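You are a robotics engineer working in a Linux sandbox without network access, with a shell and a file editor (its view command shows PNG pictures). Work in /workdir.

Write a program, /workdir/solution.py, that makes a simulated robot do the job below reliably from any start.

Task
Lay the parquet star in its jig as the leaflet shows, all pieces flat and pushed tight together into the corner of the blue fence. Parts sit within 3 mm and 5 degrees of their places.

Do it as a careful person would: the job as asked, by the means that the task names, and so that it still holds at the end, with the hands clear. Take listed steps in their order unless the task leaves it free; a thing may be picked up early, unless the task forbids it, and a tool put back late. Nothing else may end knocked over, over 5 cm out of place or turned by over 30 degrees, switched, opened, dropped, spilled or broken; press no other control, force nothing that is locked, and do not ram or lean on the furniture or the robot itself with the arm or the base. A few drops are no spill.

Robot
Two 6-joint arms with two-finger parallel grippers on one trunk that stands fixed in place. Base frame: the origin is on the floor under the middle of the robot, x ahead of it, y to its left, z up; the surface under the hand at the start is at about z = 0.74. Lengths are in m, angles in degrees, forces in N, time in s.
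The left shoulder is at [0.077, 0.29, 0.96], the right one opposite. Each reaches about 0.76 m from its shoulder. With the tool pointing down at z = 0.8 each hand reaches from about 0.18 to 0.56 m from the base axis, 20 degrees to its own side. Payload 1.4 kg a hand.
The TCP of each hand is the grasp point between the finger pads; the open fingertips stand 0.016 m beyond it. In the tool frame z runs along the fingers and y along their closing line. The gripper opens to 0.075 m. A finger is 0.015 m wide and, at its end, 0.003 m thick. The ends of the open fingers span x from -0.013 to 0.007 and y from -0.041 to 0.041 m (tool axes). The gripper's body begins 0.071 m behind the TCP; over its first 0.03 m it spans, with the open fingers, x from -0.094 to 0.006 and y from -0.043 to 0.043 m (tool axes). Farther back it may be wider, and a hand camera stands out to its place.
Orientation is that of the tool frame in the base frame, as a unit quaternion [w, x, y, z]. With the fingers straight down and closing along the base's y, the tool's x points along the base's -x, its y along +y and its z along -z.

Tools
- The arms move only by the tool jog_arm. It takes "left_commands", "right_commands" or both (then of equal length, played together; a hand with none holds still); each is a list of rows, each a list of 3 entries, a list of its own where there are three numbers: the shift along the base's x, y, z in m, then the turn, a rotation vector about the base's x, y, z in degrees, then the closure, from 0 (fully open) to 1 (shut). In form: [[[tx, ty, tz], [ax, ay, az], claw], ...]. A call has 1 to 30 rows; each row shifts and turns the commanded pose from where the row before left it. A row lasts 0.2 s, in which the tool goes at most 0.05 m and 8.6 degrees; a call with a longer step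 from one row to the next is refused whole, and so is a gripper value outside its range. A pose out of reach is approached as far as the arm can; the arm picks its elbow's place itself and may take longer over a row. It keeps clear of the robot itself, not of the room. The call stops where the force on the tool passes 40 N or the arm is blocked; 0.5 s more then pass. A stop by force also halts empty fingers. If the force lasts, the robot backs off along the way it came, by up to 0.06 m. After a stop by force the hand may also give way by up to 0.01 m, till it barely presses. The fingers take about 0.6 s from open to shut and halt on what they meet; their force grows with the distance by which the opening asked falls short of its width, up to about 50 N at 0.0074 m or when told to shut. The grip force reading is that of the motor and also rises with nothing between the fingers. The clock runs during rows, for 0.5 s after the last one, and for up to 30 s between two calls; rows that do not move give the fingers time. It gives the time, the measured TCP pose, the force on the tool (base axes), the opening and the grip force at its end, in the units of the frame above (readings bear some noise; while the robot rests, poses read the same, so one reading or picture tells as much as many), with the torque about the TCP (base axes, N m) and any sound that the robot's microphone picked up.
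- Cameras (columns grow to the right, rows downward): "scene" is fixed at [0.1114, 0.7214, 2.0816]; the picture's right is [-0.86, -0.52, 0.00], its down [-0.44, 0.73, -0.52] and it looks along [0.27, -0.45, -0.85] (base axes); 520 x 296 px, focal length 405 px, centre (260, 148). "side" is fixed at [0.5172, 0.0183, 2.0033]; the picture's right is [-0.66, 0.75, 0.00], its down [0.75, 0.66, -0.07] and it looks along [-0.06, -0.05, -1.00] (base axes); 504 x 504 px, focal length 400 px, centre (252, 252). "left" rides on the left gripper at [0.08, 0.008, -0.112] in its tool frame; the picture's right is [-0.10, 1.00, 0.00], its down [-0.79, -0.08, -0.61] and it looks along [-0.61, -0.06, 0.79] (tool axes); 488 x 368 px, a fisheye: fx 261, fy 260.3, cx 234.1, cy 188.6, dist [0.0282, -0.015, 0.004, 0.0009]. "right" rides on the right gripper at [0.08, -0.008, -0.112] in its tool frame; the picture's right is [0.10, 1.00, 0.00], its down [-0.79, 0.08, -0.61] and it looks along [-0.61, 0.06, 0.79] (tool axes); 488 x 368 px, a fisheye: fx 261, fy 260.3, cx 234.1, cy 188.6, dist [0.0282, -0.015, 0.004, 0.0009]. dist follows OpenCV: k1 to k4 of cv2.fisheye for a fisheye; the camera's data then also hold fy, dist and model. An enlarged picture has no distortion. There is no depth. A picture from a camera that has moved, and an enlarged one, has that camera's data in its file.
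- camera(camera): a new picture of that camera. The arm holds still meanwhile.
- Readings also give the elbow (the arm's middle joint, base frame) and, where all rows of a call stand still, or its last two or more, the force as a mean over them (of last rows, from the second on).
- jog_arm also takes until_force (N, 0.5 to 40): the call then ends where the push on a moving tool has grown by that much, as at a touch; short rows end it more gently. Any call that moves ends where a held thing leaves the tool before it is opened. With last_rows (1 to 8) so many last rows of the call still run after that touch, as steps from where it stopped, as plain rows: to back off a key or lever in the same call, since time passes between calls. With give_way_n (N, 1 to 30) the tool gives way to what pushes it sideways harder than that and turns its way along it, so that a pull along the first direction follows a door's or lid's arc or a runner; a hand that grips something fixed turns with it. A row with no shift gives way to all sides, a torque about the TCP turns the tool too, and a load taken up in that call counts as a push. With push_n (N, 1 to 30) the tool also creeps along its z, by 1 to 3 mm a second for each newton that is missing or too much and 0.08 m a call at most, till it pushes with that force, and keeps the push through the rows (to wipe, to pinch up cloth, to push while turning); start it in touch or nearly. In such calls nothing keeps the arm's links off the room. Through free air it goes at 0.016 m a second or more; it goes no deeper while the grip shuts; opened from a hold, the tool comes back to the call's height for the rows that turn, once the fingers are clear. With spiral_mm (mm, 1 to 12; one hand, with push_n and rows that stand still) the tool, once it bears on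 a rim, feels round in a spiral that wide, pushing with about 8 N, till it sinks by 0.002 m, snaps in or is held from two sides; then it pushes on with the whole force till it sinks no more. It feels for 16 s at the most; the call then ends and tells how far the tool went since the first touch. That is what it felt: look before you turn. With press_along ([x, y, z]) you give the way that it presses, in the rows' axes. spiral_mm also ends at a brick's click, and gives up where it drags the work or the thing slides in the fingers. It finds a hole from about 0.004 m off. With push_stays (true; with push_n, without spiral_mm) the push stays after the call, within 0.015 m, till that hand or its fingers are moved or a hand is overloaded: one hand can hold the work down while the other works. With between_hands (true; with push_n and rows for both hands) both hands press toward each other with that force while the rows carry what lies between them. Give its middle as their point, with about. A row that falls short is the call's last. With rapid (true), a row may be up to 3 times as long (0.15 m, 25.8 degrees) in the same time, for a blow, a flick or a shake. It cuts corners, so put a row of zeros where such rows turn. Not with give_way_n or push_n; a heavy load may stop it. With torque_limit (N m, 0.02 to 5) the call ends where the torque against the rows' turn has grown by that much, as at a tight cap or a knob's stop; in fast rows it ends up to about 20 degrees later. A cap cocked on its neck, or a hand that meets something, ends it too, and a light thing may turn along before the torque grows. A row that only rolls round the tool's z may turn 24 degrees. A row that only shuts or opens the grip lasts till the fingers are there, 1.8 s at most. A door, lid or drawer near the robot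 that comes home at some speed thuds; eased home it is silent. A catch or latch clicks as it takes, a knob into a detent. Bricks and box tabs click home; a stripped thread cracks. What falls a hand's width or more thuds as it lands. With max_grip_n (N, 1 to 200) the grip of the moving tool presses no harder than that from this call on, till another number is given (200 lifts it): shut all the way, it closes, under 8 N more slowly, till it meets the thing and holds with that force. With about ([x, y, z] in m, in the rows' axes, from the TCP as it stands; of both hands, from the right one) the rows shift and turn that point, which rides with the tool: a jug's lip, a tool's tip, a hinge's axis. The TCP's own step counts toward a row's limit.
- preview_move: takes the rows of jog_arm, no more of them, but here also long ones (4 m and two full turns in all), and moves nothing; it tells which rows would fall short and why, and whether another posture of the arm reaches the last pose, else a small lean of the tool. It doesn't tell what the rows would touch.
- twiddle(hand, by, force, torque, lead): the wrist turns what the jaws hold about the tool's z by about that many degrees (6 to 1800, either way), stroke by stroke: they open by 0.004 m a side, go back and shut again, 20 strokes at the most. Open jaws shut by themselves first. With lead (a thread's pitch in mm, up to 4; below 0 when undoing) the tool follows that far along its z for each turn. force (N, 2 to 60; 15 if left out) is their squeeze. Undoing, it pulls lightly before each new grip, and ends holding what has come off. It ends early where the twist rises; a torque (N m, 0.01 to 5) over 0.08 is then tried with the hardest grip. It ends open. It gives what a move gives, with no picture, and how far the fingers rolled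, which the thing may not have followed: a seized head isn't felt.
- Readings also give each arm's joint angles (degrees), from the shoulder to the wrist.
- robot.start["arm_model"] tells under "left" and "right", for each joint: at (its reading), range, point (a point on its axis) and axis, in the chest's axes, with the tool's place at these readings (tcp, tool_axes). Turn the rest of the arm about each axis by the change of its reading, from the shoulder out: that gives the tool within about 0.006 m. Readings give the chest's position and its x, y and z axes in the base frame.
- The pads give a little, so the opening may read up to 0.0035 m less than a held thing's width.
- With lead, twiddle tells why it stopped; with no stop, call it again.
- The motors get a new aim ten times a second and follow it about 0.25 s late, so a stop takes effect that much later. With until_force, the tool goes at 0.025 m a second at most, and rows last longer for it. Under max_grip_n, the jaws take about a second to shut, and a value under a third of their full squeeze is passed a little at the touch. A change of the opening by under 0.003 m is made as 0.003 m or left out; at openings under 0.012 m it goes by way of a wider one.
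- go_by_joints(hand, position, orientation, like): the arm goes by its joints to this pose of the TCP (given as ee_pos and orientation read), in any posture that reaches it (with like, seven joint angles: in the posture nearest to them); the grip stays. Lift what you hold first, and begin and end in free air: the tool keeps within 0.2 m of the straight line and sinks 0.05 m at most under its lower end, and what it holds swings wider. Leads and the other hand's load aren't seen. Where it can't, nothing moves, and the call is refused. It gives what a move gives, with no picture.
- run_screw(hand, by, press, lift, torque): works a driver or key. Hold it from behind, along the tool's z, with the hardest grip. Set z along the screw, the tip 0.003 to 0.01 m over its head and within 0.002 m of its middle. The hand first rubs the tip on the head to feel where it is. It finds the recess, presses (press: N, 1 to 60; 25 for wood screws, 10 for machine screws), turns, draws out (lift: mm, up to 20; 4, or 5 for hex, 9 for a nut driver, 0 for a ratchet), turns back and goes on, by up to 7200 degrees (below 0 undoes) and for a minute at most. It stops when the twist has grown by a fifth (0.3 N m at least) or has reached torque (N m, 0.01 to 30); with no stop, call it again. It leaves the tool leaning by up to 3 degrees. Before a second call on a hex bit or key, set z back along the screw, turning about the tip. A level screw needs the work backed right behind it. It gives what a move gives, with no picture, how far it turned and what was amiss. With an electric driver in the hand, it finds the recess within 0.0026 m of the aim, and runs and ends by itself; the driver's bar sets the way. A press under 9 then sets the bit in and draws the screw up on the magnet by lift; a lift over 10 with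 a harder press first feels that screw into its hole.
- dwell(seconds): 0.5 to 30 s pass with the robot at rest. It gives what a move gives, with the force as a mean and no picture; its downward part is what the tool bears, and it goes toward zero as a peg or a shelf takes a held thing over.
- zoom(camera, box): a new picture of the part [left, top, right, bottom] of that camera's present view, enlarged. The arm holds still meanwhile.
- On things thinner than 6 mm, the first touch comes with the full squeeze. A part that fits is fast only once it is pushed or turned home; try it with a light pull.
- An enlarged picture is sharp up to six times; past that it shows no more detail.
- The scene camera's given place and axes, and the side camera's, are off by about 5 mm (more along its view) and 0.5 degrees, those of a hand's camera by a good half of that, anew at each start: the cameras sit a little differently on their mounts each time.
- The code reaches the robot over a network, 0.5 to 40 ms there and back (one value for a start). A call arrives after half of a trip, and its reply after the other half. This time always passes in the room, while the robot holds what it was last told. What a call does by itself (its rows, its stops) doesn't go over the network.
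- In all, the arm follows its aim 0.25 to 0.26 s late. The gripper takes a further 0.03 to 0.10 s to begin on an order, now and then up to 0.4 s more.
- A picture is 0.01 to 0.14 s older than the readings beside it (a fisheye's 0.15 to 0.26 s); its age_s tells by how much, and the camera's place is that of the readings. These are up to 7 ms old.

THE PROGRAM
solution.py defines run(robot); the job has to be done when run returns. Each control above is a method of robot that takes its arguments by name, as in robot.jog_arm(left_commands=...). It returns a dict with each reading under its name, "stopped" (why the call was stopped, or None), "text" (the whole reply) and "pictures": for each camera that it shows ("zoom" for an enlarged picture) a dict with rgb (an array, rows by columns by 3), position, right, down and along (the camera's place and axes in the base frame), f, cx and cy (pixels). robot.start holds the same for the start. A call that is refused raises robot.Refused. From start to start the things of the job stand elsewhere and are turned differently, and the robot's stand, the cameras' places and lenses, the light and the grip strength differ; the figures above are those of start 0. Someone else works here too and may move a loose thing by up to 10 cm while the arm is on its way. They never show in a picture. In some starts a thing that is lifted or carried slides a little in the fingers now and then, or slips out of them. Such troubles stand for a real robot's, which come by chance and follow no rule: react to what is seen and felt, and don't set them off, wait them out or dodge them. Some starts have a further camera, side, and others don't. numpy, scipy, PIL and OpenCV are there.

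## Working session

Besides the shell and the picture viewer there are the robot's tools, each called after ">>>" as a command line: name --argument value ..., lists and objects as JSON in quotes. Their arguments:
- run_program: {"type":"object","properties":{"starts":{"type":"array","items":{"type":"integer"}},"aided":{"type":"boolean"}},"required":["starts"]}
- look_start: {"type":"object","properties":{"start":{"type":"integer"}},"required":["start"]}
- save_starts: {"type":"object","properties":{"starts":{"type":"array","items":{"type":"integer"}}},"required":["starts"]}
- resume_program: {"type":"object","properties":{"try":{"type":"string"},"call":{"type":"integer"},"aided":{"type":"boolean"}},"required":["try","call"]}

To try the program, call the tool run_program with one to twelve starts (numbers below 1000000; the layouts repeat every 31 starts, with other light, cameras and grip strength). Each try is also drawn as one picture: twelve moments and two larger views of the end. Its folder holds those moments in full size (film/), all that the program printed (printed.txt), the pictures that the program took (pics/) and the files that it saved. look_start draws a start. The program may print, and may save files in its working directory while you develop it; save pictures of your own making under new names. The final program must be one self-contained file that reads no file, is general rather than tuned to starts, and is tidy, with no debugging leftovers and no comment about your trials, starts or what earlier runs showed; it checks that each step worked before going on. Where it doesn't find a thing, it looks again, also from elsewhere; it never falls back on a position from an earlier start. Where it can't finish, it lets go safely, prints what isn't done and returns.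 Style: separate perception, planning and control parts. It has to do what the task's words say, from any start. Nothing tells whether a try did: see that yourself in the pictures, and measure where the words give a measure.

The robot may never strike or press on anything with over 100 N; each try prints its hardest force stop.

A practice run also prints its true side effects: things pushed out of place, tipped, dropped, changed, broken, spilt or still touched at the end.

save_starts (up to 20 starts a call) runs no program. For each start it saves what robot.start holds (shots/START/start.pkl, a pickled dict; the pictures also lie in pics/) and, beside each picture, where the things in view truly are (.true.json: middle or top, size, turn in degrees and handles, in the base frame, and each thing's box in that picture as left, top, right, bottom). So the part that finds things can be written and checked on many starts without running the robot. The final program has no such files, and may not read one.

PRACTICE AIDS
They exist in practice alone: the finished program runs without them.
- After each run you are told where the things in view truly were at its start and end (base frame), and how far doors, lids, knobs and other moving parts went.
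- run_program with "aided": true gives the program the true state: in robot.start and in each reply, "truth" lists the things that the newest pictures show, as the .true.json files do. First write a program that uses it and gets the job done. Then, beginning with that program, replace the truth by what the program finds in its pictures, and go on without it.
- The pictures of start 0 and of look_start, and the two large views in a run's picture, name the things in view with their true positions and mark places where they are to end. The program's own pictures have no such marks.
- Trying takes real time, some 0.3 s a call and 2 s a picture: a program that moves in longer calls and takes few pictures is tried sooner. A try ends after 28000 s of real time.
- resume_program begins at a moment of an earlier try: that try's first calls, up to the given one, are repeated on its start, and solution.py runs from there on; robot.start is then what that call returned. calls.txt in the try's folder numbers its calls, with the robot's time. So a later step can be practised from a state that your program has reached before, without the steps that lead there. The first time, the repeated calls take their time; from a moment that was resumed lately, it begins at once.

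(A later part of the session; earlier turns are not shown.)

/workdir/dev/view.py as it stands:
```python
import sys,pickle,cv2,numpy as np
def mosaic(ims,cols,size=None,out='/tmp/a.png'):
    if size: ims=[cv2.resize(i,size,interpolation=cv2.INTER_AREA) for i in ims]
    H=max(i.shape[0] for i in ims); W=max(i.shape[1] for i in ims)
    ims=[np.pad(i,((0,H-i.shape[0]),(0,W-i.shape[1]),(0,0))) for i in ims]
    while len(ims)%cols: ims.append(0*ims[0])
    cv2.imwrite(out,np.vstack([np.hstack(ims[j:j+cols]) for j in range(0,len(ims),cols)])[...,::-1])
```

```bash
cd /workdir; cat src/h_job.py
```

```text
from g_control import *

# ======================================================================================
# The job
# ======================================================================================

# Views of the table for the left hand, mirrored for the right: x, y, z, heading, tilt.
SURVEY = [(0.45, 0.17, 0.93, -20, 10), (0.52, 0.15, 0.91, -35, 18), (0.60, 0.34, 0.93, 0, 28),
          (0.50, 0.36, 0.93, 0, 10), (0.38, 0.18, 0.93, -10, 0), (0.38, 0.45, 0.93, 5, 0), (0.26, 0.36, 0.95, 0, 0)]
WIDER_SURVEY = [(0.26, 0.14, 0.93, -25, 0), (0.26, 0.56, 0.93, 25, 0), (0.40, 0.57, 0.91, 25, 10),
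                (0.53, 0.52, 0.90, 20, 24), (0.63, 0.40, 0.88, -5, 35), (0.60, 0.20, 0.90, -20, 32),
                (0.50, 0.30, 0.90, -50, 15), (0.36, 0.02, 0.92, -30, 5)]
PARKED = (0.26, 0.42, 0.95, 0, 0)
# The error that a laid piece may keep, by the number of tries that did not lessen it.
ALLOWANCES = np.array([1.5, 1.8, 2.4, 2.4, 2.4, 2.4, 3, 3, 3, 4, 4, 4, 4, 6, 6, 6, 6, 12]) * MM
NEARLY_THERE = 25 * MM
STEPS_PER_SLOT = 90
# Where a lost piece is sought, and how clearly it has to show after each of these views.
SEEK_OFFSETS, SEEK_REACH = 0.08 * np.array([(0, 0), (-1, 0), (0, 1), (1, 0), (0, -1)]), 0.14
SEEK_RATES = (1.5, 1.3, 1.2, 1.05, 0.8)


def sided(hand, view):
    x, y, z, heading, tilt = view
    return posture((x, y * HANDS[hand], z), heading * HANDS[hand] * DEG, tilt * DEG)


class Unfinished(Exception):
    """The job cannot be brought to its end."""


class Job:
    def __init__(self, robot):
        self.world = World(robot.start)
        self.arms = {hand: Arm(robot, self.world, hand) for hand in HANDS}
        self.arm = self.arms["right"]
        self.rng = np.random.default_rng(0)
        self.laid = {}
        self.setbacks = Counter()
        self.handled = None

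    def use(self, hand):
        """Makes this the working arm, with the other out of its way."""
        if hand != self.arm.hand:
            self.park(self.arm)
            self.arm = self.arms[hand]
        return self.arm

    def park(self, arm):
        goal = sided(arm.hand, PARKED)
        if length(goal[:3] - arm.posture[:3]) > 0.1:
            arm.travel(goal)

    # ---- looking

    def all_found(self):
        return all(self.world.count(shape) >= PIECES_PER_SHAPE for shape in PIECE_SHAPES)

    def survey(self):
        for hand in HANDS:
            arm = self.use(hand)
            for index, view in enumerate(SURVEY):
                arm.travel(sided(hand, view), MAX_OPENING)
                picture = arm.look(calibrate=index == 0)
                if self.world.jig and index < 4:
                    self.world.leaflet.watch(picture, self.world.jig)
        self.search_table(WIDER_SURVEY)
        if not self.world.jig:
            raise Unfinished("the jig was not found")
        self.world.note_area()

    def search_table(self, views):
        """Looks from more places, each time a little differently, till every piece is found."""
        for hand in sorted(HANDS, key=lambda hand: hand != self.arm.hand):
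            for view in views:
                if self.all_found():
                    return
                self.use(hand).travel(sided(hand, view + self.rng.uniform(-1, 1, 5) * (0.015, 0.03, 0.01, 12, 2)))
                self.world.discover_faint(hand, self.arm.look())

    def inspect(self, hand, piece, near=None, shunned=()):
        """Looks at where a piece should be, from elsewhere if need be; tells whether it lies flat there."""
        tried, top = [], piece.top
        for _ in range(3):
            view = self.look_at(hand, piece.top if piece.present else top, near, [*shunned, *tried])
            tried.append(self.arm.posture)
            if piece.seen_at < self.world.pictures:
                self.world.loosen(piece, UNSURE / 2)
            elif not self.world.surprised:
                break
        piece.present &= piece.seen_at > self.world.pictures - len(tried) and not piece.on_edge
        if piece.present and piece.score < CLEAR_SCORE and piece.on_edge is None:
            piece.present = self.lies_flat(piece, view)
        part_overlaps(self.world)
        return piece.present

    def lies_flat(self, piece, view):
        """Checks a piece that does not show clearly, as it may lean or lie on others."""
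        views, tried, top = [view], [], piece.top
        while not StraySearch(self.world, views, piece, top.mean(0)[:2], 30 * MM).best().flat:
            if len(views) == 3:
                return False
            tried.append(self.arm.posture)
            views.append(self.look_at(self.arm.hand, top, shunned=tried))
        return True

    def look_at(self, hand, corners, near=None, shunned=(), distance=0.19):
        arm = self.use(hand)
        arm.travel(viewpoint(self.world, hand, corners, arm.posture if near is None else near, shunned, distance))
        return arm.look()

    def nearest_hand(self, point):
        return min(HANDS, key=lambda hand: length(point[:2] - shoulder(hand)[:2]) - 0.08 * (hand == self.arm.hand))

    def seek(self, piece):
        """Looks all round where a piece was last, and sees to it that it lies flat."""
        top, views = piece.top, []
        offsets = SEEK_OFFSETS + self.rng.normal(0, 0.02 * piece.searches, SEEK_OFFSETS.shape)
        for offset, least_rate in zip(offsets, SEEK_RATES):
            corners = top + (*offset, 0)
            views.append(self.look_at(self.nearest_hand(corners.mean(0)), corners, distance=0.26))
            if piece.present:
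                top = piece.top
                if piece.score > CLEAR_SCORE and not piece.on_edge or self.inspect(self.arm.hand, piece):
                    return
            elif not self.world.is_missing(piece):
                return
            stray = StraySearch(self.world, views, piece, top.mean(0)[:2], SEEK_REACH).best()
            if stray.rate > least_rate and self.see_to(piece, stray):
                return
        piece.searches += 1

    def just_seen(self, hand, piece):
        """Whether this hand's last picture, taken close by, showed the piece."""
        return (hand == self.arm.hand and piece.seen_at == self.world.pictures
                and length(self.arm.posture[:2] - piece.pose[:2]) < 0.12)

    def checked(self, planner):
        """A plan that is made, or made anew, after a close look with the hand that is to act."""
        plan = planner(tuple(HANDS), None)
        if plan is None or self.just_seen(plan.hand, plan.piece):
            return plan, plan is None
        if not self.inspect(plan.hand, plan.piece, plan.posture):
            return None, False
        return planner((plan.hand,), plan.piece), False

    # ---- acting

    def carry(self, plan):
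        """Carries a piece and tells whether it was put down where planned."""
        arm, piece, self.handled = self.use(plan.hand), plan.piece, plan.piece
        if not arm.pick(plan):
            self.world.loosen(piece, UNSURE / 2)
            self.inspect(plan.hand, piece)
            return False
        done = arm.put_down(plan.goal)
        if done:
            arm.let_go(UNSURE / 4)
        else:
            arm.put_back()
        return self.inspect(plan.hand, piece) and done

    def push(self, plan):
        arm, self.handled = self.use(plan.hand), plan.piece
        pushed = arm.drag(plan) if plan.drag else arm.push(plan)
        for piece, pose in plan.outcome.items():
            way = misfit(piece.shape, pose, piece.pose)
            if pushed:
                self.world.state[piece.index] = pose
            slack = (1.5 * MM if piece is plan.piece else 0.3 * MM) + 0.25 * way
            self.world.loosen(piece, slack * np.array([1, 1, 1.5 / piece.shape.radius]))
        self.inspect(plan.hand, plan.piece)

    def see_to(self, piece, stray):
        """Looks at a stray piece from two sides, then rakes or lifts it unless it lies flat.

        Tells whether it was there and anything could be done.
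        """
        plan = None if stray.flat else plan_remedy(self.world, piece, stray, self.rng)
        hand, corners = plan.hand if plan else self.nearest_hand(stray.middle), apply(stray.frame, piece.shape.corners)
        corners[:, 2] = corners[:, 2].max()
        views = [self.look_at(hand, corners, plan and plan.posture)]
        views.append(self.look_at(hand, corners, shunned=[self.arm.posture]))
        stray = StraySearch(self.world, views, piece, stray.middle[:2], 40 * MM).best()
        if stray.rate < SEEK_RATES[-1]:
            return False
        self.world.put_by(hand, piece, flat_pose(stray.frame), UNSURE / 4)
        if stray.flat and self.inspect(hand, piece):
            return True
        piece.present = False
        plan = plan_remedy(self.world, piece, stray, self.rng, [hand])
        if plan is None:
            return False
        piece.seen_to.append(piece.outline)
        if isinstance(plan, Rake):
            self.arm.rake(plan)
            pose, piece.on_edge = np.r_[stray.middle[:2] + 0.8 * plan.stroke, piece.pose[2]], None
        else:
            pose = flat_pose(self.arm.rescue(plan, piece, stray) @ frame(MIDDLE))
        self.world.put(piece, pose)
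        piece.present, self.handled = False, piece
        return True

    # ---- the pattern

    def target(self, slot):
        """A slot's pose in the jig's frame for now."""
        if slot.leeway:
            later = SLOTS[SLOTS.index(slot) + 2]
            if later not in self.laid or self.error(later) > 3 * MM:
                return slot.pose - (slot.leeway, 0, 0)
        return slot.pose

    def error(self, slot):
        return misfit(slot.shape, relative(self.world.jig.pose, self.laid[slot].pose), self.target(slot))

    def tolerance(self, slot):
        return 1.0 if self.target(slot) is slot.pose else 3.0

    def loose_pieces(self):
        return [piece for piece in self.world.pieces if piece.present and piece not in self.laid.values()]

    def in_the_way(self, slot, margin):
        """The loose pieces that lie on the board within a margin of a slot."""
        outline = placed(slot.shape.outline, compose(self.world.jig.pose, slot.pose))
        return [piece for piece in self.loose_pieces() if piece.level == BOARD and gap(piece.outline, outline) < margin]

    def fetch(self, pieces):
        """Pushes one of these pieces toward where it can be gripped."""
        def lack(piece):
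            others = [other.outline for other in self.world.pieces if other.present and other is not piece]
            return grip_lack(piece.shape, piece.pose, np.array(others), 0) + 10 * MM * self.setbacks[piece]

        def planner(hands, _):
            return plan_fetch(self.world, piece, margin, self.rng, hands) if piece.present else None

        piece = min(pieces, key=lack)
        self.setbacks[piece] += 1
        margin = min(10 + 4 * self.setbacks[piece], 30) * MM
        plan, _ = self.checked(planner)
        if plan:
            self.push(plan)

    def clearance(self, piece):
        """The room that the fingers need beside a piece; less will do for one that is hard to get at."""
        return 2.5 * MM if self.setbacks[piece] < 5 else MM

    def move(self, pieces, target):
        """Takes one step toward having one of these pieces at target, or off the board with none.

        Gives the piece once it has been put down there.
        """
        def planner(hands, chosen):
            plans = [plan_carry(self.world, piece, target, self.rng, hands, self.clearance(piece))
                     for piece in ([chosen] if chosen else pieces)]
            return min(filter(None, plans), key=lambda plan: plan.cost + self.setbacks[plan.piece] / 2, default=None)

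        plan, hopeless = self.checked(planner)
        if hopeless:
            self.fetch(pieces)
        elif plan and self.carry(plan):
            return plan.piece if plan.final else None
        elif plan:
            self.setbacks[plan.piece] += 1
        return None

    def search_everywhere(self, slot):
        """Searches the whole table for a piece that this slot lacks, and again where it was lost."""
        self.setbacks[slot.shape] += 1
        if self.setbacks[slot.shape] > 5:
            raise Unfinished(f"a {slot.shape.name} is nowhere to be seen")
        self.search_table(SURVEY + WIDER_SURVEY)
        for piece in self.world.pieces:
            if piece.shape is slot.shape and self.world.is_missing(piece):
                piece.seen_to.clear()
                self.seek(piece)

    def take_stock(self, slots):
        """Forgets laid pieces that have left the board, and counts those as laid that lie nearly at these slots."""
        self.laid = {slot: piece for slot, piece in self.laid.items() if piece.level == BOARD}
        for slot in slots:
            place = compose(self.world.jig.pose, slot.pose)
            for piece in self.in_the_way(slot, NEARLY_THERE):
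                if piece.shape is slot.shape and misfit(slot.shape, piece.pose, place) < NEARLY_THERE:
                    self.laid.setdefault(slot, piece)

    def fill(self, slot):
        """Takes one step toward having a piece at this slot."""
        kin = [piece for piece in self.loose_pieces() if piece.shape is slot.shape]
        in_the_way = self.in_the_way(slot, 45 * MM)
        if not kin:
            self.search_everywhere(slot)
        elif any(piece not in kin for piece in in_the_way) or len(in_the_way) > 1:
            self.move(in_the_way, None)
        elif piece := self.move(in_the_way or kin, self.target(slot)):
            self.laid[slot] = piece

    def lay_anew(self, slot):
        """Tries to lift a piece that pushing does not seat, and to put it down again."""
        piece = self.laid.pop(slot)
        for _ in range(3):
            if piece.present and self.move([piece], self.target(slot)):
                self.laid[slot] = piece
                return

    def excess(self, slot):
        """A laid piece's error as a share of what it may keep."""
        return self.error(slot) / self.tolerance(slot) / ALLOWANCES[min(self.setbacks[slot], len(ALLOWANCES) - 1)]

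    def tighten(self):
        """Takes one step toward having the laid pieces in their places; tells whether any was left."""
        def planner(hands, _):
            targets = {piece: (compose(self.world.jig.pose, self.target(slot)), 0.6 * MM * self.tolerance(slot) ** 1.5)
                       for slot, piece in self.laid.items() if piece.present}
            return plan_seating(self.world, targets, self.rng, hands)

        worst = max(self.laid, key=self.excess)
        if self.excess(worst) < 1:
            return False
        errors = {slot: self.error(slot) for slot in self.laid}
        plan, hopeless = self.checked(planner)
        if plan:
            self.push(plan)
        elif hopeless:
            self.world.loosen(self.laid[worst], UNSURE / 8)
            self.inspect(self.arm.hand, self.laid[worst], shunned=[self.arm.posture])
        progress = max(error - self.error(slot) for slot, error in errors.items() if error > errors[worst] / 2)
        if progress < 0.6 * MM + errors[worst] / 10:
            self.setbacks[worst] += 1
            if self.setbacks[worst] % 4 == 0 and self.excess(worst) > 1:
                self.lay_anew(worst)
        return True

    def account_for_all(self):
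        """Takes one step toward knowing where every piece lies; tells whether any was left.

        The piece that was handled last comes first, since it may hide others.
        """
        missing = [piece for piece in self.world.pieces if not piece.present and (
            piece in self.laid.values() or self.world.is_missing(piece) and not piece.searches)]
        if not missing:
            return False
        piece = self.handled if self.handled in missing else missing[0]
        if piece in self.laid.values():
            piece.present = piece is not self.handled
            if not (piece.present and self.inspect(self.arm.hand, piece)):
                self.laid = {slot: other for slot, other in self.laid.items() if other is not piece}
        else:
            self.seek(piece)
        return True

    def complete(self, slots):
        """Works till these slots are filled and tight."""
        for _ in range(STEPS_PER_SLOT):
            if self.account_for_all():
                continue
            self.take_stock(slots)
            empty = [slot for slot in slots if slot not in self.laid]
            intruders = [piece for slot in self.laid for piece in self.in_the_way(slot, -4 * MM)]
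            if intruders:
                self.move(intruders, None)
            elif empty:
                self.fill(empty[0])
            elif not self.tighten():
                return
        raise Unfinished(f"piece {len(slots)} of {len(SLOTS)} ({slots[-1].shape.name}) could not be laid")

    def review(self):
        """Looks over the whole star anew, from several sides."""
        for piece in self.laid.values():
            self.world.loosen(piece, UNSURE / 10)
        for slot in SLOTS:
            self.setbacks[slot] = 0
            if slot.shape is SQUARE:
                piece = self.laid[slot]
                self.inspect("left" if slot.pose[1] > -PANEL / 2 else "right", piece)

    def do(self):
        self.survey()
        for count in range(1, len(SLOTS) + 1):
            self.complete(SLOTS[:count])
        self.review()
        self.complete(SLOTS)

    def undone(self):
        """The pieces that are not in their places, by their numbers in the order of laying."""
        return [f"{number} ({slot.shape.name})" for number, slot in enumerate(SLOTS, 1)
                if slot not in self.laid or self.error(slot) > 3 * MM]

    def withdraw(self):
        """Puts back what is still held and takes the hands out of the way."""
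        self.arm.recover()
        if self.arm.load:
            self.arm.put_back()
        self.park(self.arm)


def run(robot):
    job = Job(robot)
    try:
        job.do()
    except Exception as trouble:
        print(f"Stopped: {trouble}.")
    undone = job.undone()
    print(f"Not in place: pieces {', '.join(undone)}." if undone else "The parquet star is laid.")
    try:
        job.withdraw()
    except robot.Refused as refusal:
        print(f"The hand could not be taken away: {refusal}")
```

```bash
cd /workdir; cat src/g_control.py; cat dev/m.py
```

```text
from f_plan import *

# ======================================================================================
# Control: moving an arm, gripping, putting down and pushing
# ======================================================================================

ROWS_PER_CALL = 30
BLOCKED = 6 * MM


class Arm:
    """Moves one arm so that its tool truly follows postures, as far as the world knows its errors."""

    def __init__(self, robot, world, hand):
        self.robot, self.world, self.hand = robot, world, hand
        self.take(robot.start)
        self.aim, self.asked, self.load = self.reading, self.opening, None
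        self.posture, self.aim_known = self.present_posture(), True

    def take(self, reply):
        self.reading, self.opening = read_tool(reply, self.hand), reply[self.hand + "_gripper_width"]

    @property
    def tool(self):
        return self.world.tool(self.hand, self.reading)

    @property
    def lag(self):
        """How far the fingertips are from where they were sent."""
        return fingertips(self.tool) - self.posture[:3]

    def present_posture(self):
        return upright_posture(self.tool)

    def play(self, postures, rest=1):
        """Sends the tool through postures, a row each, and tells whether it got to the end."""
        closure, rows = float(np.clip(1 - self.asked / MAX_OPENING, 0, 1)), []
        if len(postures):
            self.posture = postures[-1]
            for aim in forward(self.hand, within_limits(self.world.joints_for(self.hand, tool_frame(postures)))):
                shift, spin = aim[:3, 3] - self.aim[:3, 3], rotation_vector(aim[:3, :3] @ self.aim[:3, :3].T) / DEG
                parts = 1 + int(max(length(shift) / 0.049, length(spin) / 8.5))
                rows += [[(shift / parts).tolist(), (spin / parts).tolist(), closure]] * parts
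                self.aim = aim
        rows += [[[0, 0, 0], [0, 0, 0], closure]] * rest
        for first in range(0, len(rows), ROWS_PER_CALL):
            reply = self.robot.jog_arm(**{self.hand + "_commands": rows[first:first + ROWS_PER_CALL]})
            self.take(reply)
            if reply["stopped"]:
                self.recover()
                return False
        return True

    def recover(self):
        """After a stop the robot aims at where the tool has come to rest."""
        self.take(self.robot.dwell(seconds=1))
        self.aim, self.posture, self.aim_known = self.reading, self.present_posture(), False

    def straight(self, goal, stride=9 * MM, rest=1):
        return self.play(line(self.posture, goal, stride), rest)

    def travel(self, goal, opening=None):
        """Rises clear of the pieces and goes to a posture in free air."""
        top = cruising(self.posture, self.load)
        rise = line(self.posture, top, 12 * MM) if top[2] > self.posture[2] + MM else np.zeros((0, 6))
        if opening is not None and abs(opening - self.asked) > MM:
            if len(rise) and not self.play(rise, 0):
                return False
            rise, self.asked = rise[:0], opening
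        if not self.play(np.vstack([rise, route(self.world, self.hand, top, goal, self.load)]), 2):
            return False
        astray = length(self.reading[:3, 3] - self.aim[:3, 3])
        if astray > (9 * MM if self.aim_known else 3 * MM):
            self.aim = self.reading
            self.straight(self.posture, rest=2)
        self.aim_known = True
        return True

    def lower(self, goal):
        """Comes down to a posture and tells whether nothing was in the way."""
        free = self.straight(goal) and self.lag[2] < BLOCKED
        if not free:
            self.world.mishaps.append(goal)
        return free

    def set_opening(self, opening):
        self.asked = opening
        self.play([])

    def look(self, calibrate=False):
        view = View(self.robot.camera(camera=self.hand)["pictures"][self.hand])
        if calibrate:
            self.world.calibrate_mount(self.hand, view, self.opening)
        self.world.observe(self.hand, view, self.reading, self.opening, self.load)
        return view

    def grip(self, piece):
        """Shuts the fingers and tells whether they met anything; their opening shows which way up a strip is."""
        self.set_opening(0)
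        met = self.opening > THICKNESS / 2
        if met and piece.shape is STRIP:
            piece.on_edge = bool(self.opening < (THICKNESS + BORDER) / 2 - MM)
        return met

    def holds(self, shape):
        return -5 * MM < self.opening - GRIP_WIDTH[shape] < 2.5 * MM

    def pick(self, plan):
        """Grips a piece; if that fails, the fingers are open again."""
        if not (self.travel(cruising(plan.posture), plan.opening) and self.lower(plan.posture)):
            return False
        planned = tool_frame(plan.posture)
        slip = (inverse(self.tool) @ planned)[:3, 3] * (1, 0, 1)
        if not (self.grip(plan.piece) and self.holds(plan.piece.shape)):
            self.world.mishaps.append(plan.posture)
            self.set_opening(plan.opening)
            return False
        self.load = Load(plan.piece, frame(slip) @ inverse(planned) @ plan.piece.frame, plan.posture)
        plan.piece.present, plan.piece.in_hand = False, True
        return True

    def put_down(self, goal):
        """Lowers the load to a pose in the jig's frame, and tells whether it got there."""
        def there():
            pose = compose(self.world.jig.pose, goal)
            return holding(self.load, pose, self.world.level_at(pose[:2]))

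        for _ in range(2):
            if not (self.travel(cruising(there(), self.load)) and self.holds(self.load.piece.shape)):
                return False
            self.look()
            if length(there()[:2] - self.posture[:2]) > 1.5 * MM:
                self.straight(cruising(there(), self.load))
            if self.lower(shifted(there(), (0, 0, -MM))):
                return True
        return False

    def put_back(self):
        """Returns the load, if it is still there, to where it was taken."""
        if self.holds(self.load.piece.shape):
            self.travel(cruising(self.load.origin, self.load))
            self.lower(self.load.origin)
        if not self.holds(self.load.piece.shape):
            self.load.piece.on_edge = None
        self.let_go(2 * UNSURE)

    def let_go(self, spread):
        """Opens the fingers a little and notes that the load lies under them."""
        load, self.load = self.load, None
        self.world.put_by(self.hand, load.piece, flat_pose(self.tool @ load.grasp), spread)
        load.piece.sightings, load.piece.seen_to = 2, []
        self.set_opening(GRIP_WIDTH[load.piece.shape] + 2 * RELEASE)

    def push(self, plan):
        """Makes a push and draws back from the piece; tells whether the fingers got down to it."""
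        if not (self.travel(cruising(plan.posture), plan.opening) and self.lower(plan.posture)):
            return False
        way = plan.stroke / max(length(plan.stroke), MM)
        if self.straight(shifted(plan.posture, plan.stroke), 6 * MM):
            back = min(4 * MM - min(self.lag[:2] @ way, 0), length(plan.stroke))
            self.straight(shifted(self.posture, -back * way), rest=0)
        return True

    def drag(self, plan):
        """Draws a piece along by its top; the arm's give sets the force."""
        planned_at = plan.piece.pose
        if not self.travel(cruising(plan.posture), plan.opening):
            return False
        self.look()
        touch = shifted(plan.posture, (plan.piece.pose - planned_at)[:2])
        self.world.mishaps.append(plan.posture)
        depth = np.interp(length(touch[:2] - shoulder(self.hand)[:2]), (0.4, 0.7), (5 * MM, 15 * MM))
        if not (self.straight(cruising(touch)) and self.straight(shifted(touch, (0, 0, -depth)))):
            return False
        return self.straight(shifted(self.posture, plan.stroke), 6 * MM)

    def rake(self, plan):
        """Like a push, but the fingers come from higher up and go back there."""
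        if self.travel(shifted(plan.posture, RISE), 0) and self.lower(plan.posture):
            self.straight(shifted(plan.posture, plan.stroke), 6 * MM)
            self.world.mishaps.append(plan.posture)
        self.straight(shifted(self.posture, RISE))

    def rescue(self, plan, piece, stray):
        """Lifts a stray piece and lets it down elsewhere; gives the frame at which it was left."""
        at = stray.frame
        if self.travel(shifted(plan.posture, RISE), plan.opening) and self.lower(plan.posture):
            self.world.mishaps.append(plan.posture)
            if self.grip(piece) and bool(piece.on_edge) == plan.rolls:
                self.load = Load(piece, inverse(self.tool) @ at, plan.posture)
                at = self.set_down(plan)
            else:
                self.set_opening(plan.opening)
        self.straight(shifted(self.posture, RISE))
        return at

    def set_down(self, plan):
        """Takes a rescued piece to its place and lets it go; gives its frame at that moment."""
        if self.straight(shifted(plan.posture, RISE / 2)) and self.travel(cruising(plan.goal, self.load)):
            self.lower(plan.goal)
        at, self.load.piece.on_edge, self.load = self.tool @ self.load.grasp, None, None
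        self.set_opening(BORDER if plan.rolls else plan.opening)
        if plan.rolls:
            self.straight(retreated(self.posture), 6 * MM)
        return at
import sys,cv2; sys.path[:0]=['/workdir/dev']
from view import mosaic
d=sys.argv[1]; cols=int(sys.argv[2]); names=sys.argv[3:]
ims=[cv2.imread('/workdir/runs/%s/%s.%s'%(d,n,'jpg' if n.isdigit() else 'png'))[...,::-1].copy() for n in names]
for im,n in zip(ims,names): cv2.putText(im,n,(4,14),0,.5,(255,255,0),1)
mosaic(ims,cols)
```

```bash
cd /workdir/dev; python m.py 042_start166 3 108 109 110 111 112 113 114 115 116
```

```text
(no output)
```

View /tmp/a.png

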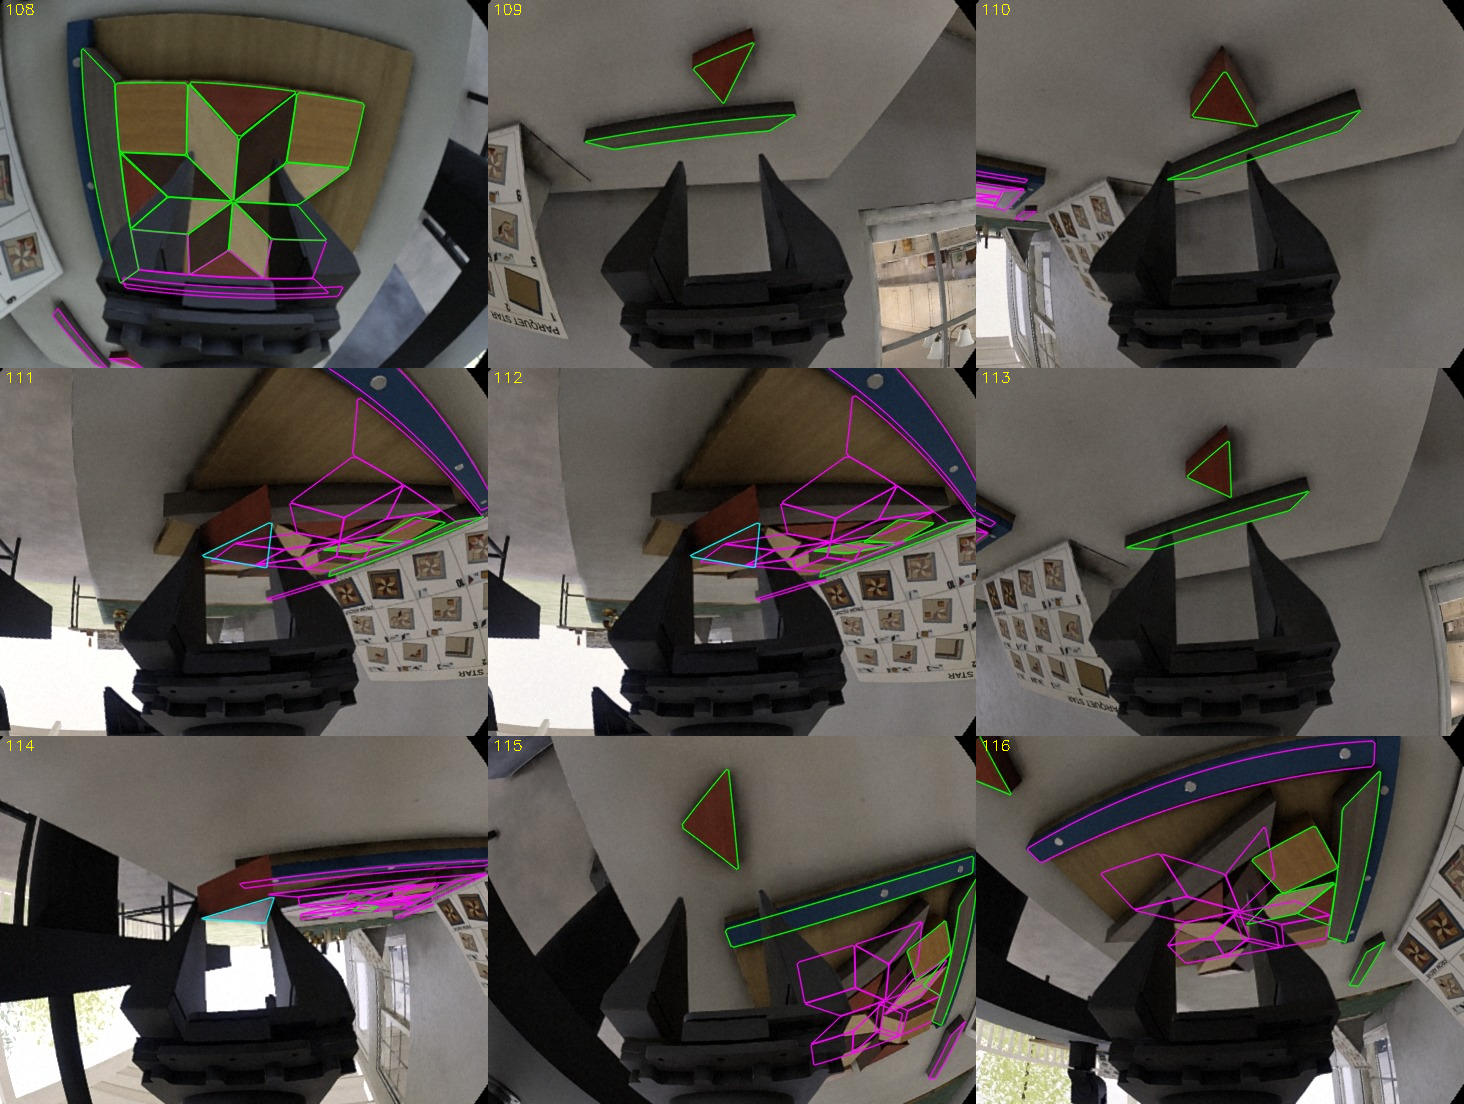

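```bash
cd /workdir; ls runs/042_start166 | head; ls runs/042_start166/snap | tr '\n' ' ' | cut -c1-600; echo; grep -n . runs/042_start166/calls.txt | sed -n 1,3p | cut -c1-300; cat dev/real.py; cat dev/rp.py
```

```text
1.jpg
10.jpg
100.jpg
101.jpg
102.jpg
103.jpg
104.jpg
105.jpg
106.jpg
107.jpg
001.pkl 002.pkl 003.pkl 004.pkl 005.pkl 006.pkl 007.pkl 008.pkl 009.pkl 010.pkl 011.pkl 012.pkl 013.pkl 014.pkl 015.pkl 016.pkl 017.pkl 018.pkl 019.pkl 020.pkl 021.pkl 022.pkl 023.pkl 024.pkl 025.pkl 026.pkl 027.pkl 028.pkl 029.pkl 030.pkl 031.pkl 032.pkl 033.pkl 034.pkl 035.pkl 036.pkl 037.pkl 038.pkl 039.pkl 040.pkl 041.pkl 042.pkl 043.pkl 044.pkl 045.pkl 046.pkl 047.pkl 048.pkl 049.pkl 050.pkl 051.pkl 052.pkl 053.pkl 054.pkl 055.pkl 056.pkl 057.pkl 058.pkl 059.pkl 060.pkl 061.pkl 062.pkl 063.pkl 064.pkl 065.pkl 066.pkl 067.pkl 068.pkl 069.pkl 070.pkl 071.pkl 072.pkl 073.pkl 074.pkl 075.pkl 

1:1 5.4 s jog_arm
2:2 11.3 s jog_arm
3:3 11.4 s camera
# tracing for runs on the simulated robot
from tracing import *
from t12 import draw
import copy
N=[0]; SNAP=True
def before_obs(W,hand,view,reading,opening,load=None):
    N[0]+=1
    if SNAP:
        pic=dict(PIC[0]); pic['rgb']=cv2.imencode('.png',pic['rgb'])[1]
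        pickle.dump((W,hand,pic,reading,opening,load),open('snap/%03d.pkl'%N[0],'wb'))
    return fingertips(W.tool(hand,reading)),{p:(p.pose,p.present) for p in W.pieces},load and load.grasp
def after_obs(W,r,c,hand,view,reading,opening,load=None):
    d=(fingertips(view.camera@inverse(view.mount))-c[0])*1e3; ev=[]
    for p in W.pieces:
        if p not in c[1]: ev.append('+'+nm(p)+ps(p.pose))
        elif c[1][p][1] and not p.present: ev.append('LOST %s %.2f'%(nm(p),p.score))
        elif p.present and not c[1][p][1]: ev.append('FOUND '+nm(p)+ps(p.pose))
        elif p.present and misfit(p.shape,p.pose,c[1][p][0])>4*MM: ev.append('%s moved %.0f'%(nm(p),misfit(p.shape,p.pose,c[1][p][0])*1e3))
    if load: ev.append('held %.2f %s %.1f'%(load.score,((load.grasp-c[2])[:3,3]*1e3),rotation_vector(load.grasp[:3,:3]@c[2][:3,:3].T)[1]/DEG))
    seen=[p for p in W.things if p.seen_at==W.pictures]
    log('      pic',N[0],hand[0],'tip',d,'seen',len(seen),'%.2f'%np.mean([p.score for p in seen] or [0]),'J%.2f'%W.jig.score if W.jig in seen else '',' '.join(ev))
    im=PIC[0]['rgb'].copy()
    for p in W.things: draw(view,im,p.shape,p.pose,p.level,(0,255,0) if p.seen_at==W.pictures else (255,0,255))
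    if load:
        P=view.pixels(apply(inverse(view.mount)@load.grasp,raised(along(closed(load.piece.shape.outline),.004)[0],THICKNESS))); cv2.polylines(im,[np.int32(P*16)],True,(0,255,255),1,cv2.LINE_AA,4)
    cv2.imwrite('%d.jpg'%N[0],im[...,::-1],[cv2.IMWRITE_JPEG_QUALITY,92])
PIC=[None]
wrapm(View,'__init__',lambda v,pic:PIC.__setitem__(0,pic))
wrapm(World,'observe',before_obs,after_obs)
wrapm(Arm,'take',None,lambda a,r,c,reply:(setattr(a,'reply',reply),reply.get('stopped') and log('   STOPPED',reply['stopped'])))
wrapm(Arm,'lower',None,lambda a,r,c,g:log('    lower',r,a.lag*1e3,'F',np.array(a.reply[a.hand+'_contact_force'])))
wrapm(Arm,'straight',None,lambda a,r,c,g,stride=0,rest=1:stride==6*MM and log('    stroke lag',a.lag*1e3,'F',np.array(a.reply[a.hand+'_contact_force'])))
wrapm(Arm,'pick',None,lambda a,r,c,p:log('    picked',r,'%.1f'%(a.opening*1e3)))
def go(robot,upto=None,Job_=Job):
    os.makedirs('snap',exist_ok=True); job,res=main(robot,Job_,upto=upto); print(res); pickle.dump(job.world,open('world.pkl','wb'))
    for cam in ('side','scene'):
        try:
            v=View(robot.start['pictures'][cam]); c=v.pixels(v.local(raised(placed(np.array([[-.122,-.122]]),job.world.jig.pose),BOARD)))[0]
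            r=robot.zoom(camera=cam,box=[int(x) for x in np.r_[c-60,c+60]]); cv2.imwrite('end.png',r['pictures']['zoom']['rgb'][...,::-1]); break
        except Exception: pass
def resumed(robot,run,n):
    """job continuing from the moment of picture n of an earlier run"""
    W=pickle.load(open('/workdir/runs/%s/snap/%03d.pkl'%(run,n),'rb')); hand=W[1]; W=W[0]
    class R(Job):
        def __init__(s,robot):
            s.world=W; s.arms={h:Arm(robot,W,h) for h in HANDS}; s.arm=s.arms[hand]; s.rng=np.random.default_rng(0); s.setbacks=Counter(); s.handled=None; s.laid={}
            for a in s.arms.values(): a.aim_known=False
            for sl in SLOTS:
                for p in W.pieces:
                    if p.present and p.shape is sl.shape and misfit(p.shape,relative(W.jig.pose,p.pose),sl.pose)<.013: s.laid[sl]=p
        def survey(s): pass
    return R
# replay helpers for snapshots
import sys; sys.path[:0]=['/workdir/src','/workdir/dev']
from tracing import *
from t12 import draw
from view import mosaic
def snap(run,n):
    W,hand,pic,reading,opening,load=pickle.load(open('/workdir/runs/%s/snap/%03d.pkl'%(run,n),'rb')); pic['rgb']=cv2.imdecode(pic['rgb'],1)
    v=View(pic); v.rgb=pic['rgb']; return W,hand,v,reading,opening,load
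def annotate(W,v,k=1):
    im=cv2.resize(v.rgb,None,fx=k,fy=k,interpolation=cv2.INTER_CUBIC)
    for p in W.things: draw(v,im,p.shape,p.pose,p.level,(0,255,0) if p.seen_at==W.pictures else (255,0,255),k)
    return im
```

```bash
cd /workdir; sed -n 1,330p src/f_plan.py
```

```text
from e_slide import *

# ======================================================================================
# Planning: free room, ways through the air and viewpoints
# ======================================================================================

CRUISE = BOARD + THICKNESS + 15 * MM
FINGER_HEIGHT = 4.5 * MM
LEAST_JOINT_ROOM = 1 * DEG


class Room:
    """What the hands have to keep clear of."""

    def __init__(self, world, but=None):
        self.world = world
        self.pieces = [piece for piece in world.pieces if piece.present and piece is not but]
        self.board = placed(BOARD_OUTLINE, world.jig.pose)
        self.fences = [placed(fence, world.jig.pose) for fence in FENCES]
        self.prisms = world.prisms(but)
        self.leaflet = world.leaflet.planes(world.jig)

    def walls(self, level):
        """The fixed things that stop a piece sliding at this level."""
        return self.fences if level == BOARD else [self.board, self.world.leaflet.outline(self.world.jig)]

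    def piece_gap(self, shape, poses, level):
        others = [piece.outline for piece in self.pieces if piece.level + THICKNESS > level]
        return least_gap(placed(shape.outline, poses), self.walls(level) + others)

    def finger_gap(self, postures, openings):
        gaps = np.full(postures.shape[:-1], np.inf)
        for level in {top for _, top in self.prisms}:
            prints, low = finger_prints(postures, openings, level + 2.5 * MM)
            apart = np.full(low.shape, np.inf)
            apart[low] = least_gap(prints[low], [outline for outline, top in self.prisms if top == level])
            gaps = np.minimum(gaps, apart.min(-1))
        return gaps

    def leaflet_gap(self, points):
        return (points @ self.leaflet[:, :3].T + self.leaflet[:, 3]).max(-1)

    def body_gap(self, postures, openings=MAX_OPENING):
        """The room between the gripper, but for its fingertips, and anything else."""
        tools = tool_frame(postures)
        points = apply(tools, BODY_POINTS)
        fingers = apply(tools[..., None, :, :], finger_corners(openings)[..., 0, :, :])
        gaps = np.minimum(points[..., 2] - TABLE, self.leaflet_gap(points))
        low = points[..., 2] < CRUISE
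        points, apart = points[low], gaps[low]
        for outline, top in self.prisms:
            apart = np.minimum(apart, np.maximum(outside(points[:, :2], outline) - 6 * MM, points[:, 2] - top))
        gaps[low] = apart
        return np.minimum(gaps.min(-1), self.leaflet_gap(fingers).min((-1, -2)))

    def joint_room(self, hand, postures):
        return arm_room(hand, self.world.joints_for(hand, tool_frame(postures))) - LEAST_JOINT_ROOM

    def working_room(self, hand, postures, level):
        """The joint room at postures on a level and straight above them, where the hand comes from."""
        above = shifted(postures, (0, 0, CRUISE - level))
        return np.minimum(self.joint_room(hand, postures), self.joint_room(hand, above))

    def misgiving(self, postures):
        """A cost for postures like those at which a hand has failed before."""
        costs = np.zeros(postures.shape[:-1])
        for failed in self.world.mishaps:
            costs += 3 * np.exp(-(length(postures[..., :3] - failed[:3]) / (10 * MM)) ** 2
                                - (length(wrap(postures[..., 3:] - failed[3:])) / (15 * DEG)) ** 2)
        return costs


def shifted(postures, by):
    by = np.asarray(by, float)
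    return postures + np.pad(by, [(0, 0)] * (by.ndim - 1) + [(0, 6 - by.shape[-1])])


def cruising(postures, load=None):
    """The postures, raised as far as is needed to pass over the pieces."""
    points = np.vstack([HULL_POINTS, load.corners]) if load else HULL_POINTS
    lowest = apply(tool_frame(postures), points)[..., 2].min(-1)
    return shifted(postures, np.multiply.outer(np.maximum(CRUISE - lowest, 0), (0, 0, 1)))


def line(start, goal, stride):
    """Postures, one for each row, that lead straight to the goal with a gentle start and end."""
    change = np.r_[goal[:3] - start[:3], wrap(goal[3:] - start[3:])]
    time = np.linspace(0, 1, 3 + int(max(length(change[:3]) / stride, abs(change[3:]).max() / (3 * DEG))))[1:]
    return start + np.outer(time**2 * (3 - 2 * time), change)


def route(world, hand, start, goal, load=None):
    """Postures, one for each row, that swing a hand smoothly about its shoulder to the goal."""
    middle = shoulder(hand)[:2]
    ends = np.array([start, goal])
    azimuths = bearing(ends[:, :2] - middle)
    ends[:, :2], ends[:, 3] = np.c_[azimuths, length(ends[:, :2] - middle)], wrap(ends[:, 3] - azimuths)
    span = (abs(ends[1] - ends[0]) / DEG * (1.5, 2.5, 2.5, 0.6, 1, 0.6)).max()
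    room, options = Room(world) if world.jig else None, []
    for tuck in (0, 0.02, 0.05, 0.1, 0.16):
        time = np.linspace(0, 1, 3 + int(max(1.4 * np.sqrt(span), span / 3.5) + 40 * tuck))[1:]
        share = time**3 * (10 - 15 * time + 6 * time**2)
        path = ends[0] + np.outer(share, ends[1] - ends[0])
        radii = path[:, 1] - tuck * np.sin(np.pi * share)
        path[:, 3], path[:, :2] = path[:, 3] + path[:, 0], middle + radii[:, None] * direction(path[:, 0])
        path = cruising(path, load)
        if room is None:
            return path
        points = apply(tool_frame(path[:-1]), np.vstack([HULL_POINTS, load.corners]) if load else HULL_POINTS)
        strain = max(-room.joint_room(hand, path[:-1]).min() - 3 * DEG, 0)
        fault = max(3 * MM - room.leaflet_gap(points).min(), 0) + 0.1 * strain
        if fault == 0:
            return path
        options.append((fault, path))
    return min(options, key=lambda option: option[0])[1]


def viewpoint(world, hand, corners, near, shunned=(), distance=0.19):
    """A posture, not far from `near` and unlike those shunned, that sees these points steeply from above."""
    room = Room(world)
    points = np.vstack([corners.mean(0), corners])
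    azimuth = bearing(points[0, :2] - shoulder(hand)[:2])
    headings = np.r_[azimuth + np.arange(-60, 61, 20) * DEG, near[3]]
    heading, tilt, beyond, height = np.array(list(itertools.product(
        headings, np.arange(-10, 41, 10) * DEG, np.arange(-0.16, 0.09, 0.02), (0.05, 0.08, 0.12, 0.17)))).T
    postures = posture(points[0] + raised(beyond[:, None] * direction(heading), height), heading, tilt)
    cameras = tool_frame(postures) @ world.mounts[hand]
    sight, local = points[0] - cameras[:, :3, 3], apply(inverse(cameras), points)
    slant = np.arccos(-sight[:, 2] / length(sight))
    aside, above = np.moveaxis(np.arcsin(local[..., :2] / length(local)[..., None]) * (1, -1) / DEG, -1, 0)
    cut_off = np.maximum(np.maximum(abs(above - 22) - 14, abs(aside) - 44), 0)
    cost = ((slant / (25 * DEG)) ** 2 + ((length(sight) - distance) / 0.08) ** 2 + ((above[:, 0] - 20) / 7) ** 2
            + np.minimum(cut_off / 5, 1.5).sum(1)
            + length(postures[:, :3] - near[:3]) / 0.15 + abs(wrap(heading - near[3])) / (60 * DEG))
    for other in shunned:
        cost += 4 * np.exp(-(length((cameras - tool_frame(other) @ world.mounts[hand])[:, :3, 3]) / 0.07) ** 2)
    cost += 1e3 * np.maximum(8 * DEG - room.joint_room(hand, postures), 0)
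    best = np.argsort(cost)[:200]
    return postures[best[np.argmin(cost[best] + 1e4 * np.maximum(15 * MM - room.body_gap(postures[best]), 0))]]


# ======================================================================================
# Planning: gripping a piece and putting it down
# ======================================================================================

TILTS = np.array([-15, 0, 12, 24, 35, 45]) * DEG
TILT_COSTS = np.array([0.35, 0.05, 0, 0.1, 0.4, 1.4])
GRIP_WIDTH = {MAPLE: SLANT, WALNUT: SLANT, SQUARE: SIDE, TRIANGLE: SLANT, STRIP: BORDER}
RELEASE = 2.5 * MM
PUT_DOWN_OFFSETS = np.array([0, 3, 6, 9, 12, 15, 19, 24, 30, 38, 48, 60, 75, 95, 120]) * MM
SECOND_CARRY = 4.0
BOARD_MARGIN = 16 * MM


def grip_table(headings, shifts=(0,), middle=(0, 0)):
    """Rows of (x, y, heading, cost) in a piece's frame; a shift moves the grip along its heading."""
    return np.array([(*(middle + shift * MM * direction(heading * DEG)), heading * DEG, (shift / 22) ** 2)
                     for heading in headings for shift in shifts])


GRIPS = {MAPLE: grip_table((22.5, -22.5, 157.5, -157.5)), WALNUT: grip_table((22.5, -22.5, 157.5, -157.5)),
         SQUARE: grip_table((0, 90, 180, -90), (0, -14)), TRIANGLE: grip_table((0, 180), middle=(0, SLANT / 6)),
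         STRIP: grip_table((0, 180), (0, -18, 18, -36))}


@dataclass
class Carry:
    """Grip a piece at one posture and put it down at a pose in the jig's frame."""
    hand: str
    piece: Thing
    posture: np.ndarray
    opening: float
    goal: np.ndarray
    final: bool
    cost: float


def grip_postures(shape, poses, level):
    """The postures that grip a piece lying at these poses, as (pose, grip, tilt, posture)."""
    headings = (poses[:, None, 2] + GRIPS[shape][:, 2])[..., None]
    lead = (9 * MM * TILTS - 3 * MM)[:, None] * direction(headings)
    heights = level + FINGER_HEIGHT + 6 * MM * abs(np.sin(TILTS))
    return posture(raised(placed(GRIPS[shape][:, :2], poses)[:, :, None] + lead, heights), headings, TILTS)


def grip_costs(room, shape, poses, level, margin, clearance=0.5 * MM):
    """The cost of having the fingers, this far off, round a piece, as (pose, hand, grip, tilt)."""
    postures = grip_postures(shape, poses, level)
    spare = np.stack([room.working_room(hand, postures, level) for hand in HANDS], 1)
    usable = (spare > 0).any(1)
    gaps = np.full(usable.shape, -1.0)
    gaps[usable] = room.finger_gap(postures[usable], GRIP_WIDTH[shape] + 2 * margin)
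    usable &= gaps > clearance
    usable[usable] = room.body_gap(postures[usable], GRIP_WIDTH[shape] + 2 * margin) > 3 * MM
    costs = 2 * np.exp(-np.maximum(gaps - clearance, 0) / (2 * MM)) + room.misgiving(postures)
    costs = costs[:, None] + np.exp(-np.maximum(spare, 0) / (6 * DEG))
    return np.where(usable[:, None] & (spare > 0), costs, np.inf)


def alike(shape, poses):
    """The poses, with those in which the piece looks the same, as (turn, pose, xy and yaw)."""
    return poses + np.multiply.outer(np.arange(0, 6, shape.period), (0, 0, 1))[:, None]


def put_down_choices(room, shape, target):
    """For each (hand, grip, tilt) the best pose from which the piece can slide to target, and its cost."""
    jig = room.world.jig.pose
    offsets = -np.array([(u, v, 0) for u, v in itertools.product(PUT_DOWN_OFFSETS, repeat=2)])
    way = compose(jig, target + np.linspace(1, 0, 10)[:, None, None] * offsets)
    gaps = room.piece_gap(shape, way, BOARD)
    on_board = outside(way[0, :, :2], room.board) < -BOARD_MARGIN
    usable = on_board & (gaps[0] > 2 * MM) & (gaps.min(0) > min(gaps[-1, 0], 0) - MM)
    if not usable.any():
        return None, np.full((len(HANDS), len(GRIPS[shape]), len(TILTS)), np.inf)
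    costs = length(offsets) / (14 * MM) + 3 * np.exp(-np.maximum(gaps[0], 0) / (2.5 * MM))
    costs = costs[usable, None, None, None] + grip_costs(room, shape, way[0, usable], BOARD, RELEASE)
    return (target + offsets[usable])[costs.argmin(0)], costs.min(0)


def resting_places(room, shape, rng, count=160):
    """Poses, among the pieces' first places or on the board, at which one has room all round."""
    area = room.world.work_area
    poses = rng.uniform((*area.min(0), -np.pi), (*area.max(0), np.pi), (8000, 3))
    poses = poses[(length(poses[:, :2] - (0.2, 0)) < 0.42) & (outside(poses[:, :2], area) < -shape.radius / 3)]
    on_board = outside(placed(shape.outline, poses), room.board).max(1) < 0.4 * shape.radius - 15 * MM
    on_board &= outside(poses[:, :2], room.board) < -BOARD_MARGIN
    off_board = outside(poses[:, :2], room.board) > 0
    for level, among in ((BOARD, poses[on_board]), (TABLE, poses[off_board])):
        yield level, among[room.piece_gap(shape, among, level) > 15 * MM][:count]


def plan_carry(world, piece, target, rng, hands, clearance):
    """The cheapest way to bring a piece near its target, if need be by way of a resting place.

    With no target, the piece is only taken off the board.
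    """
    room, shape = Room(world, but=piece), piece.shape
    poses = alike(shape, piece.pose)[:, 0]
    handling = GRIPS[shape][:, 3, None] + TILT_COSTS
    picks = grip_costs(room, shape, poses, piece.level, 3 * MM, clearance) + handling
    picks[:, [hand not in hands for hand in HANDS]] = np.inf
    if np.isinf(picks).all():
        return None
    options = []
    if target is not None:
        goals, puts = put_down_choices(room, shape, target)
        if goals is None:
            return None
        costs = picks + puts
        choice = np.unravel_index(costs.argmin(), costs.shape)
        options.append((costs[choice], choice, goals[choice[1:]], True))
    if target is None or options[0][0] > (puts + handling).min() + SECOND_CARRY:
        for level, places in resting_places(room, shape, rng):
            if not len(places) or (target is None and level == BOARD):
                continue
            places = alike(shape, places)
            there = grip_costs(room, shape, places.reshape(-1, 3), level, 6 * MM)
            there = there.reshape(places.shape[:2] + picks.shape[1:])
            onward = 0 if target is None else (there + handling + puts).min((0, 2, 3, 4))
            onward = onward + SECOND_CARRY + length(places[0, :, :2] - (0.35, 0)) / 0.3
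            costs = picks[None] + (there[0] + onward[:, None, None, None])[:, None]
            place, *choice = np.unravel_index(costs.argmin(), costs.shape)
            options.append((costs.min(), choice, relative(world.jig.pose, places[0, place]), False))
    options = [option for option in options if np.isfinite(option[0])]
    if not options:
        return None
    cost, (turned, hand, grip, tilt), goal, final = min(options, key=lambda option: option[0])
    at = grip_postures(shape, poses, piece.level)[turned, grip, tilt]
    margin = 3 * MM + np.clip(room.finger_gap(at[None], GRIP_WIDTH[shape] + 6 * MM)[0] / 2 - MM, 0, 6 * MM)
    goal = goal - (0, 0, turned * shape.period)
    return Carry(list(HANDS)[hand], piece, at, min(GRIP_WIDTH[shape] + 2 * margin, MAX_OPENING), goal, final, cost)


def holding(load, pose, level):
    """The posture at which a load lies at this pose."""
    return upright_posture(lying(pose, level) @ inverse(load.grasp)) * (1, 1, 1, 1, 1, 0)


# ======================================================================================
# Planning: pushes, chosen by trying many in the simulation
# ======================================================================================

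PIECE, HAND, WAY, SIDEWAYS, HEADING, TILT, ROLL, OPENING, RUN_UP = range(9)
LEAST_GAIN = 0.4
# How likely a stroke is to end so many simulation steps beyond its aim.
STROKE_ERRORS = {-3: 0.1, -2: 0.2, -1: 0.3, 0: 0.3, 1: 0.1}
DRAG_SLACK, TIPPING_LEAD = 7 * MM, 12 * MM
DRAG_TILTS = np.array([48, 56, 62]) * DEG
PUSH_JIGGLE = np.array([0, 0, 7 * DEG, 3 * MM, 4 * DEG, 2 * DEG, 0, 0, 0.5 * MM])


@dataclass
class Push:
    """Lower the fingertips at a posture and move them level; `outcome` holds the poses expected.

    In a drag they press on the piece's top."""
    hand: str
    piece: Thing
    posture: np.ndarray
    opening: float
    stroke: np.ndarray
    outcome: dict
    gain: float
    drag: bool = False


class PushSearch:
    """Looks for the push after which cost(poses of the pieces) is least."""

    def __init__(self, world, pieces, cost, longest, rng):
        self.room, self.pieces, self.cost, self.rng = Room(world), pieces, cost, rng
        self.level, self.steps = pieces[0].level, int(longest / SLIDE_STEP)
        self.poses = np.array([piece.pose for piece in pieces])
        self.outlines = np.array([piece.outline for piece in pieces])

    def draw(self, shares, ways, scatter, hands, count=3000):
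        """Random pushes on the pieces, each about along its way."""
        rng, rows = self.rng, np.arange(count)
        pushes = np.zeros((count, 9))
        pushes[:, PIECE] = piece = rng.choice(len(shares), count, p=shares / shares.sum())
        pushes[:, HAND] = hand = rng.choice([list(HANDS).index(name) for name in hands], count)
        pushes[:, WAY] = way = ways[piece] + rng.normal(0, scatter, count)
        outlines = self.outlines[piece] - self.poses[piece, None, :2]
        sideways = cross(direction(way)[:, None], outlines)
        share = np.where(rng.random(count) < 0.5, rng.normal(0, 0.2, count), rng.uniform(-1, 1, count))
        pushes[:, SIDEWAYS] = abs(share) * np.where(share > 0, sideways.max(1), sideways.min(1))
        faces, sides = -normals(outlines), length(np.roll(outlines, -1, 1) - outlines)
        face = ((faces * direction(way)[:, None]).sum(-1) * (sides > MM) + rng.uniform(0, 0.4, (count, 4))).argmax(1)
        offset = self.poses[piece, :2] - np.array([shoulder(name)[:2] for name in HANDS])[hand]
        style = rng.choice(4, count, p=(0.4, 0.15, 0.3, 0.15))
```

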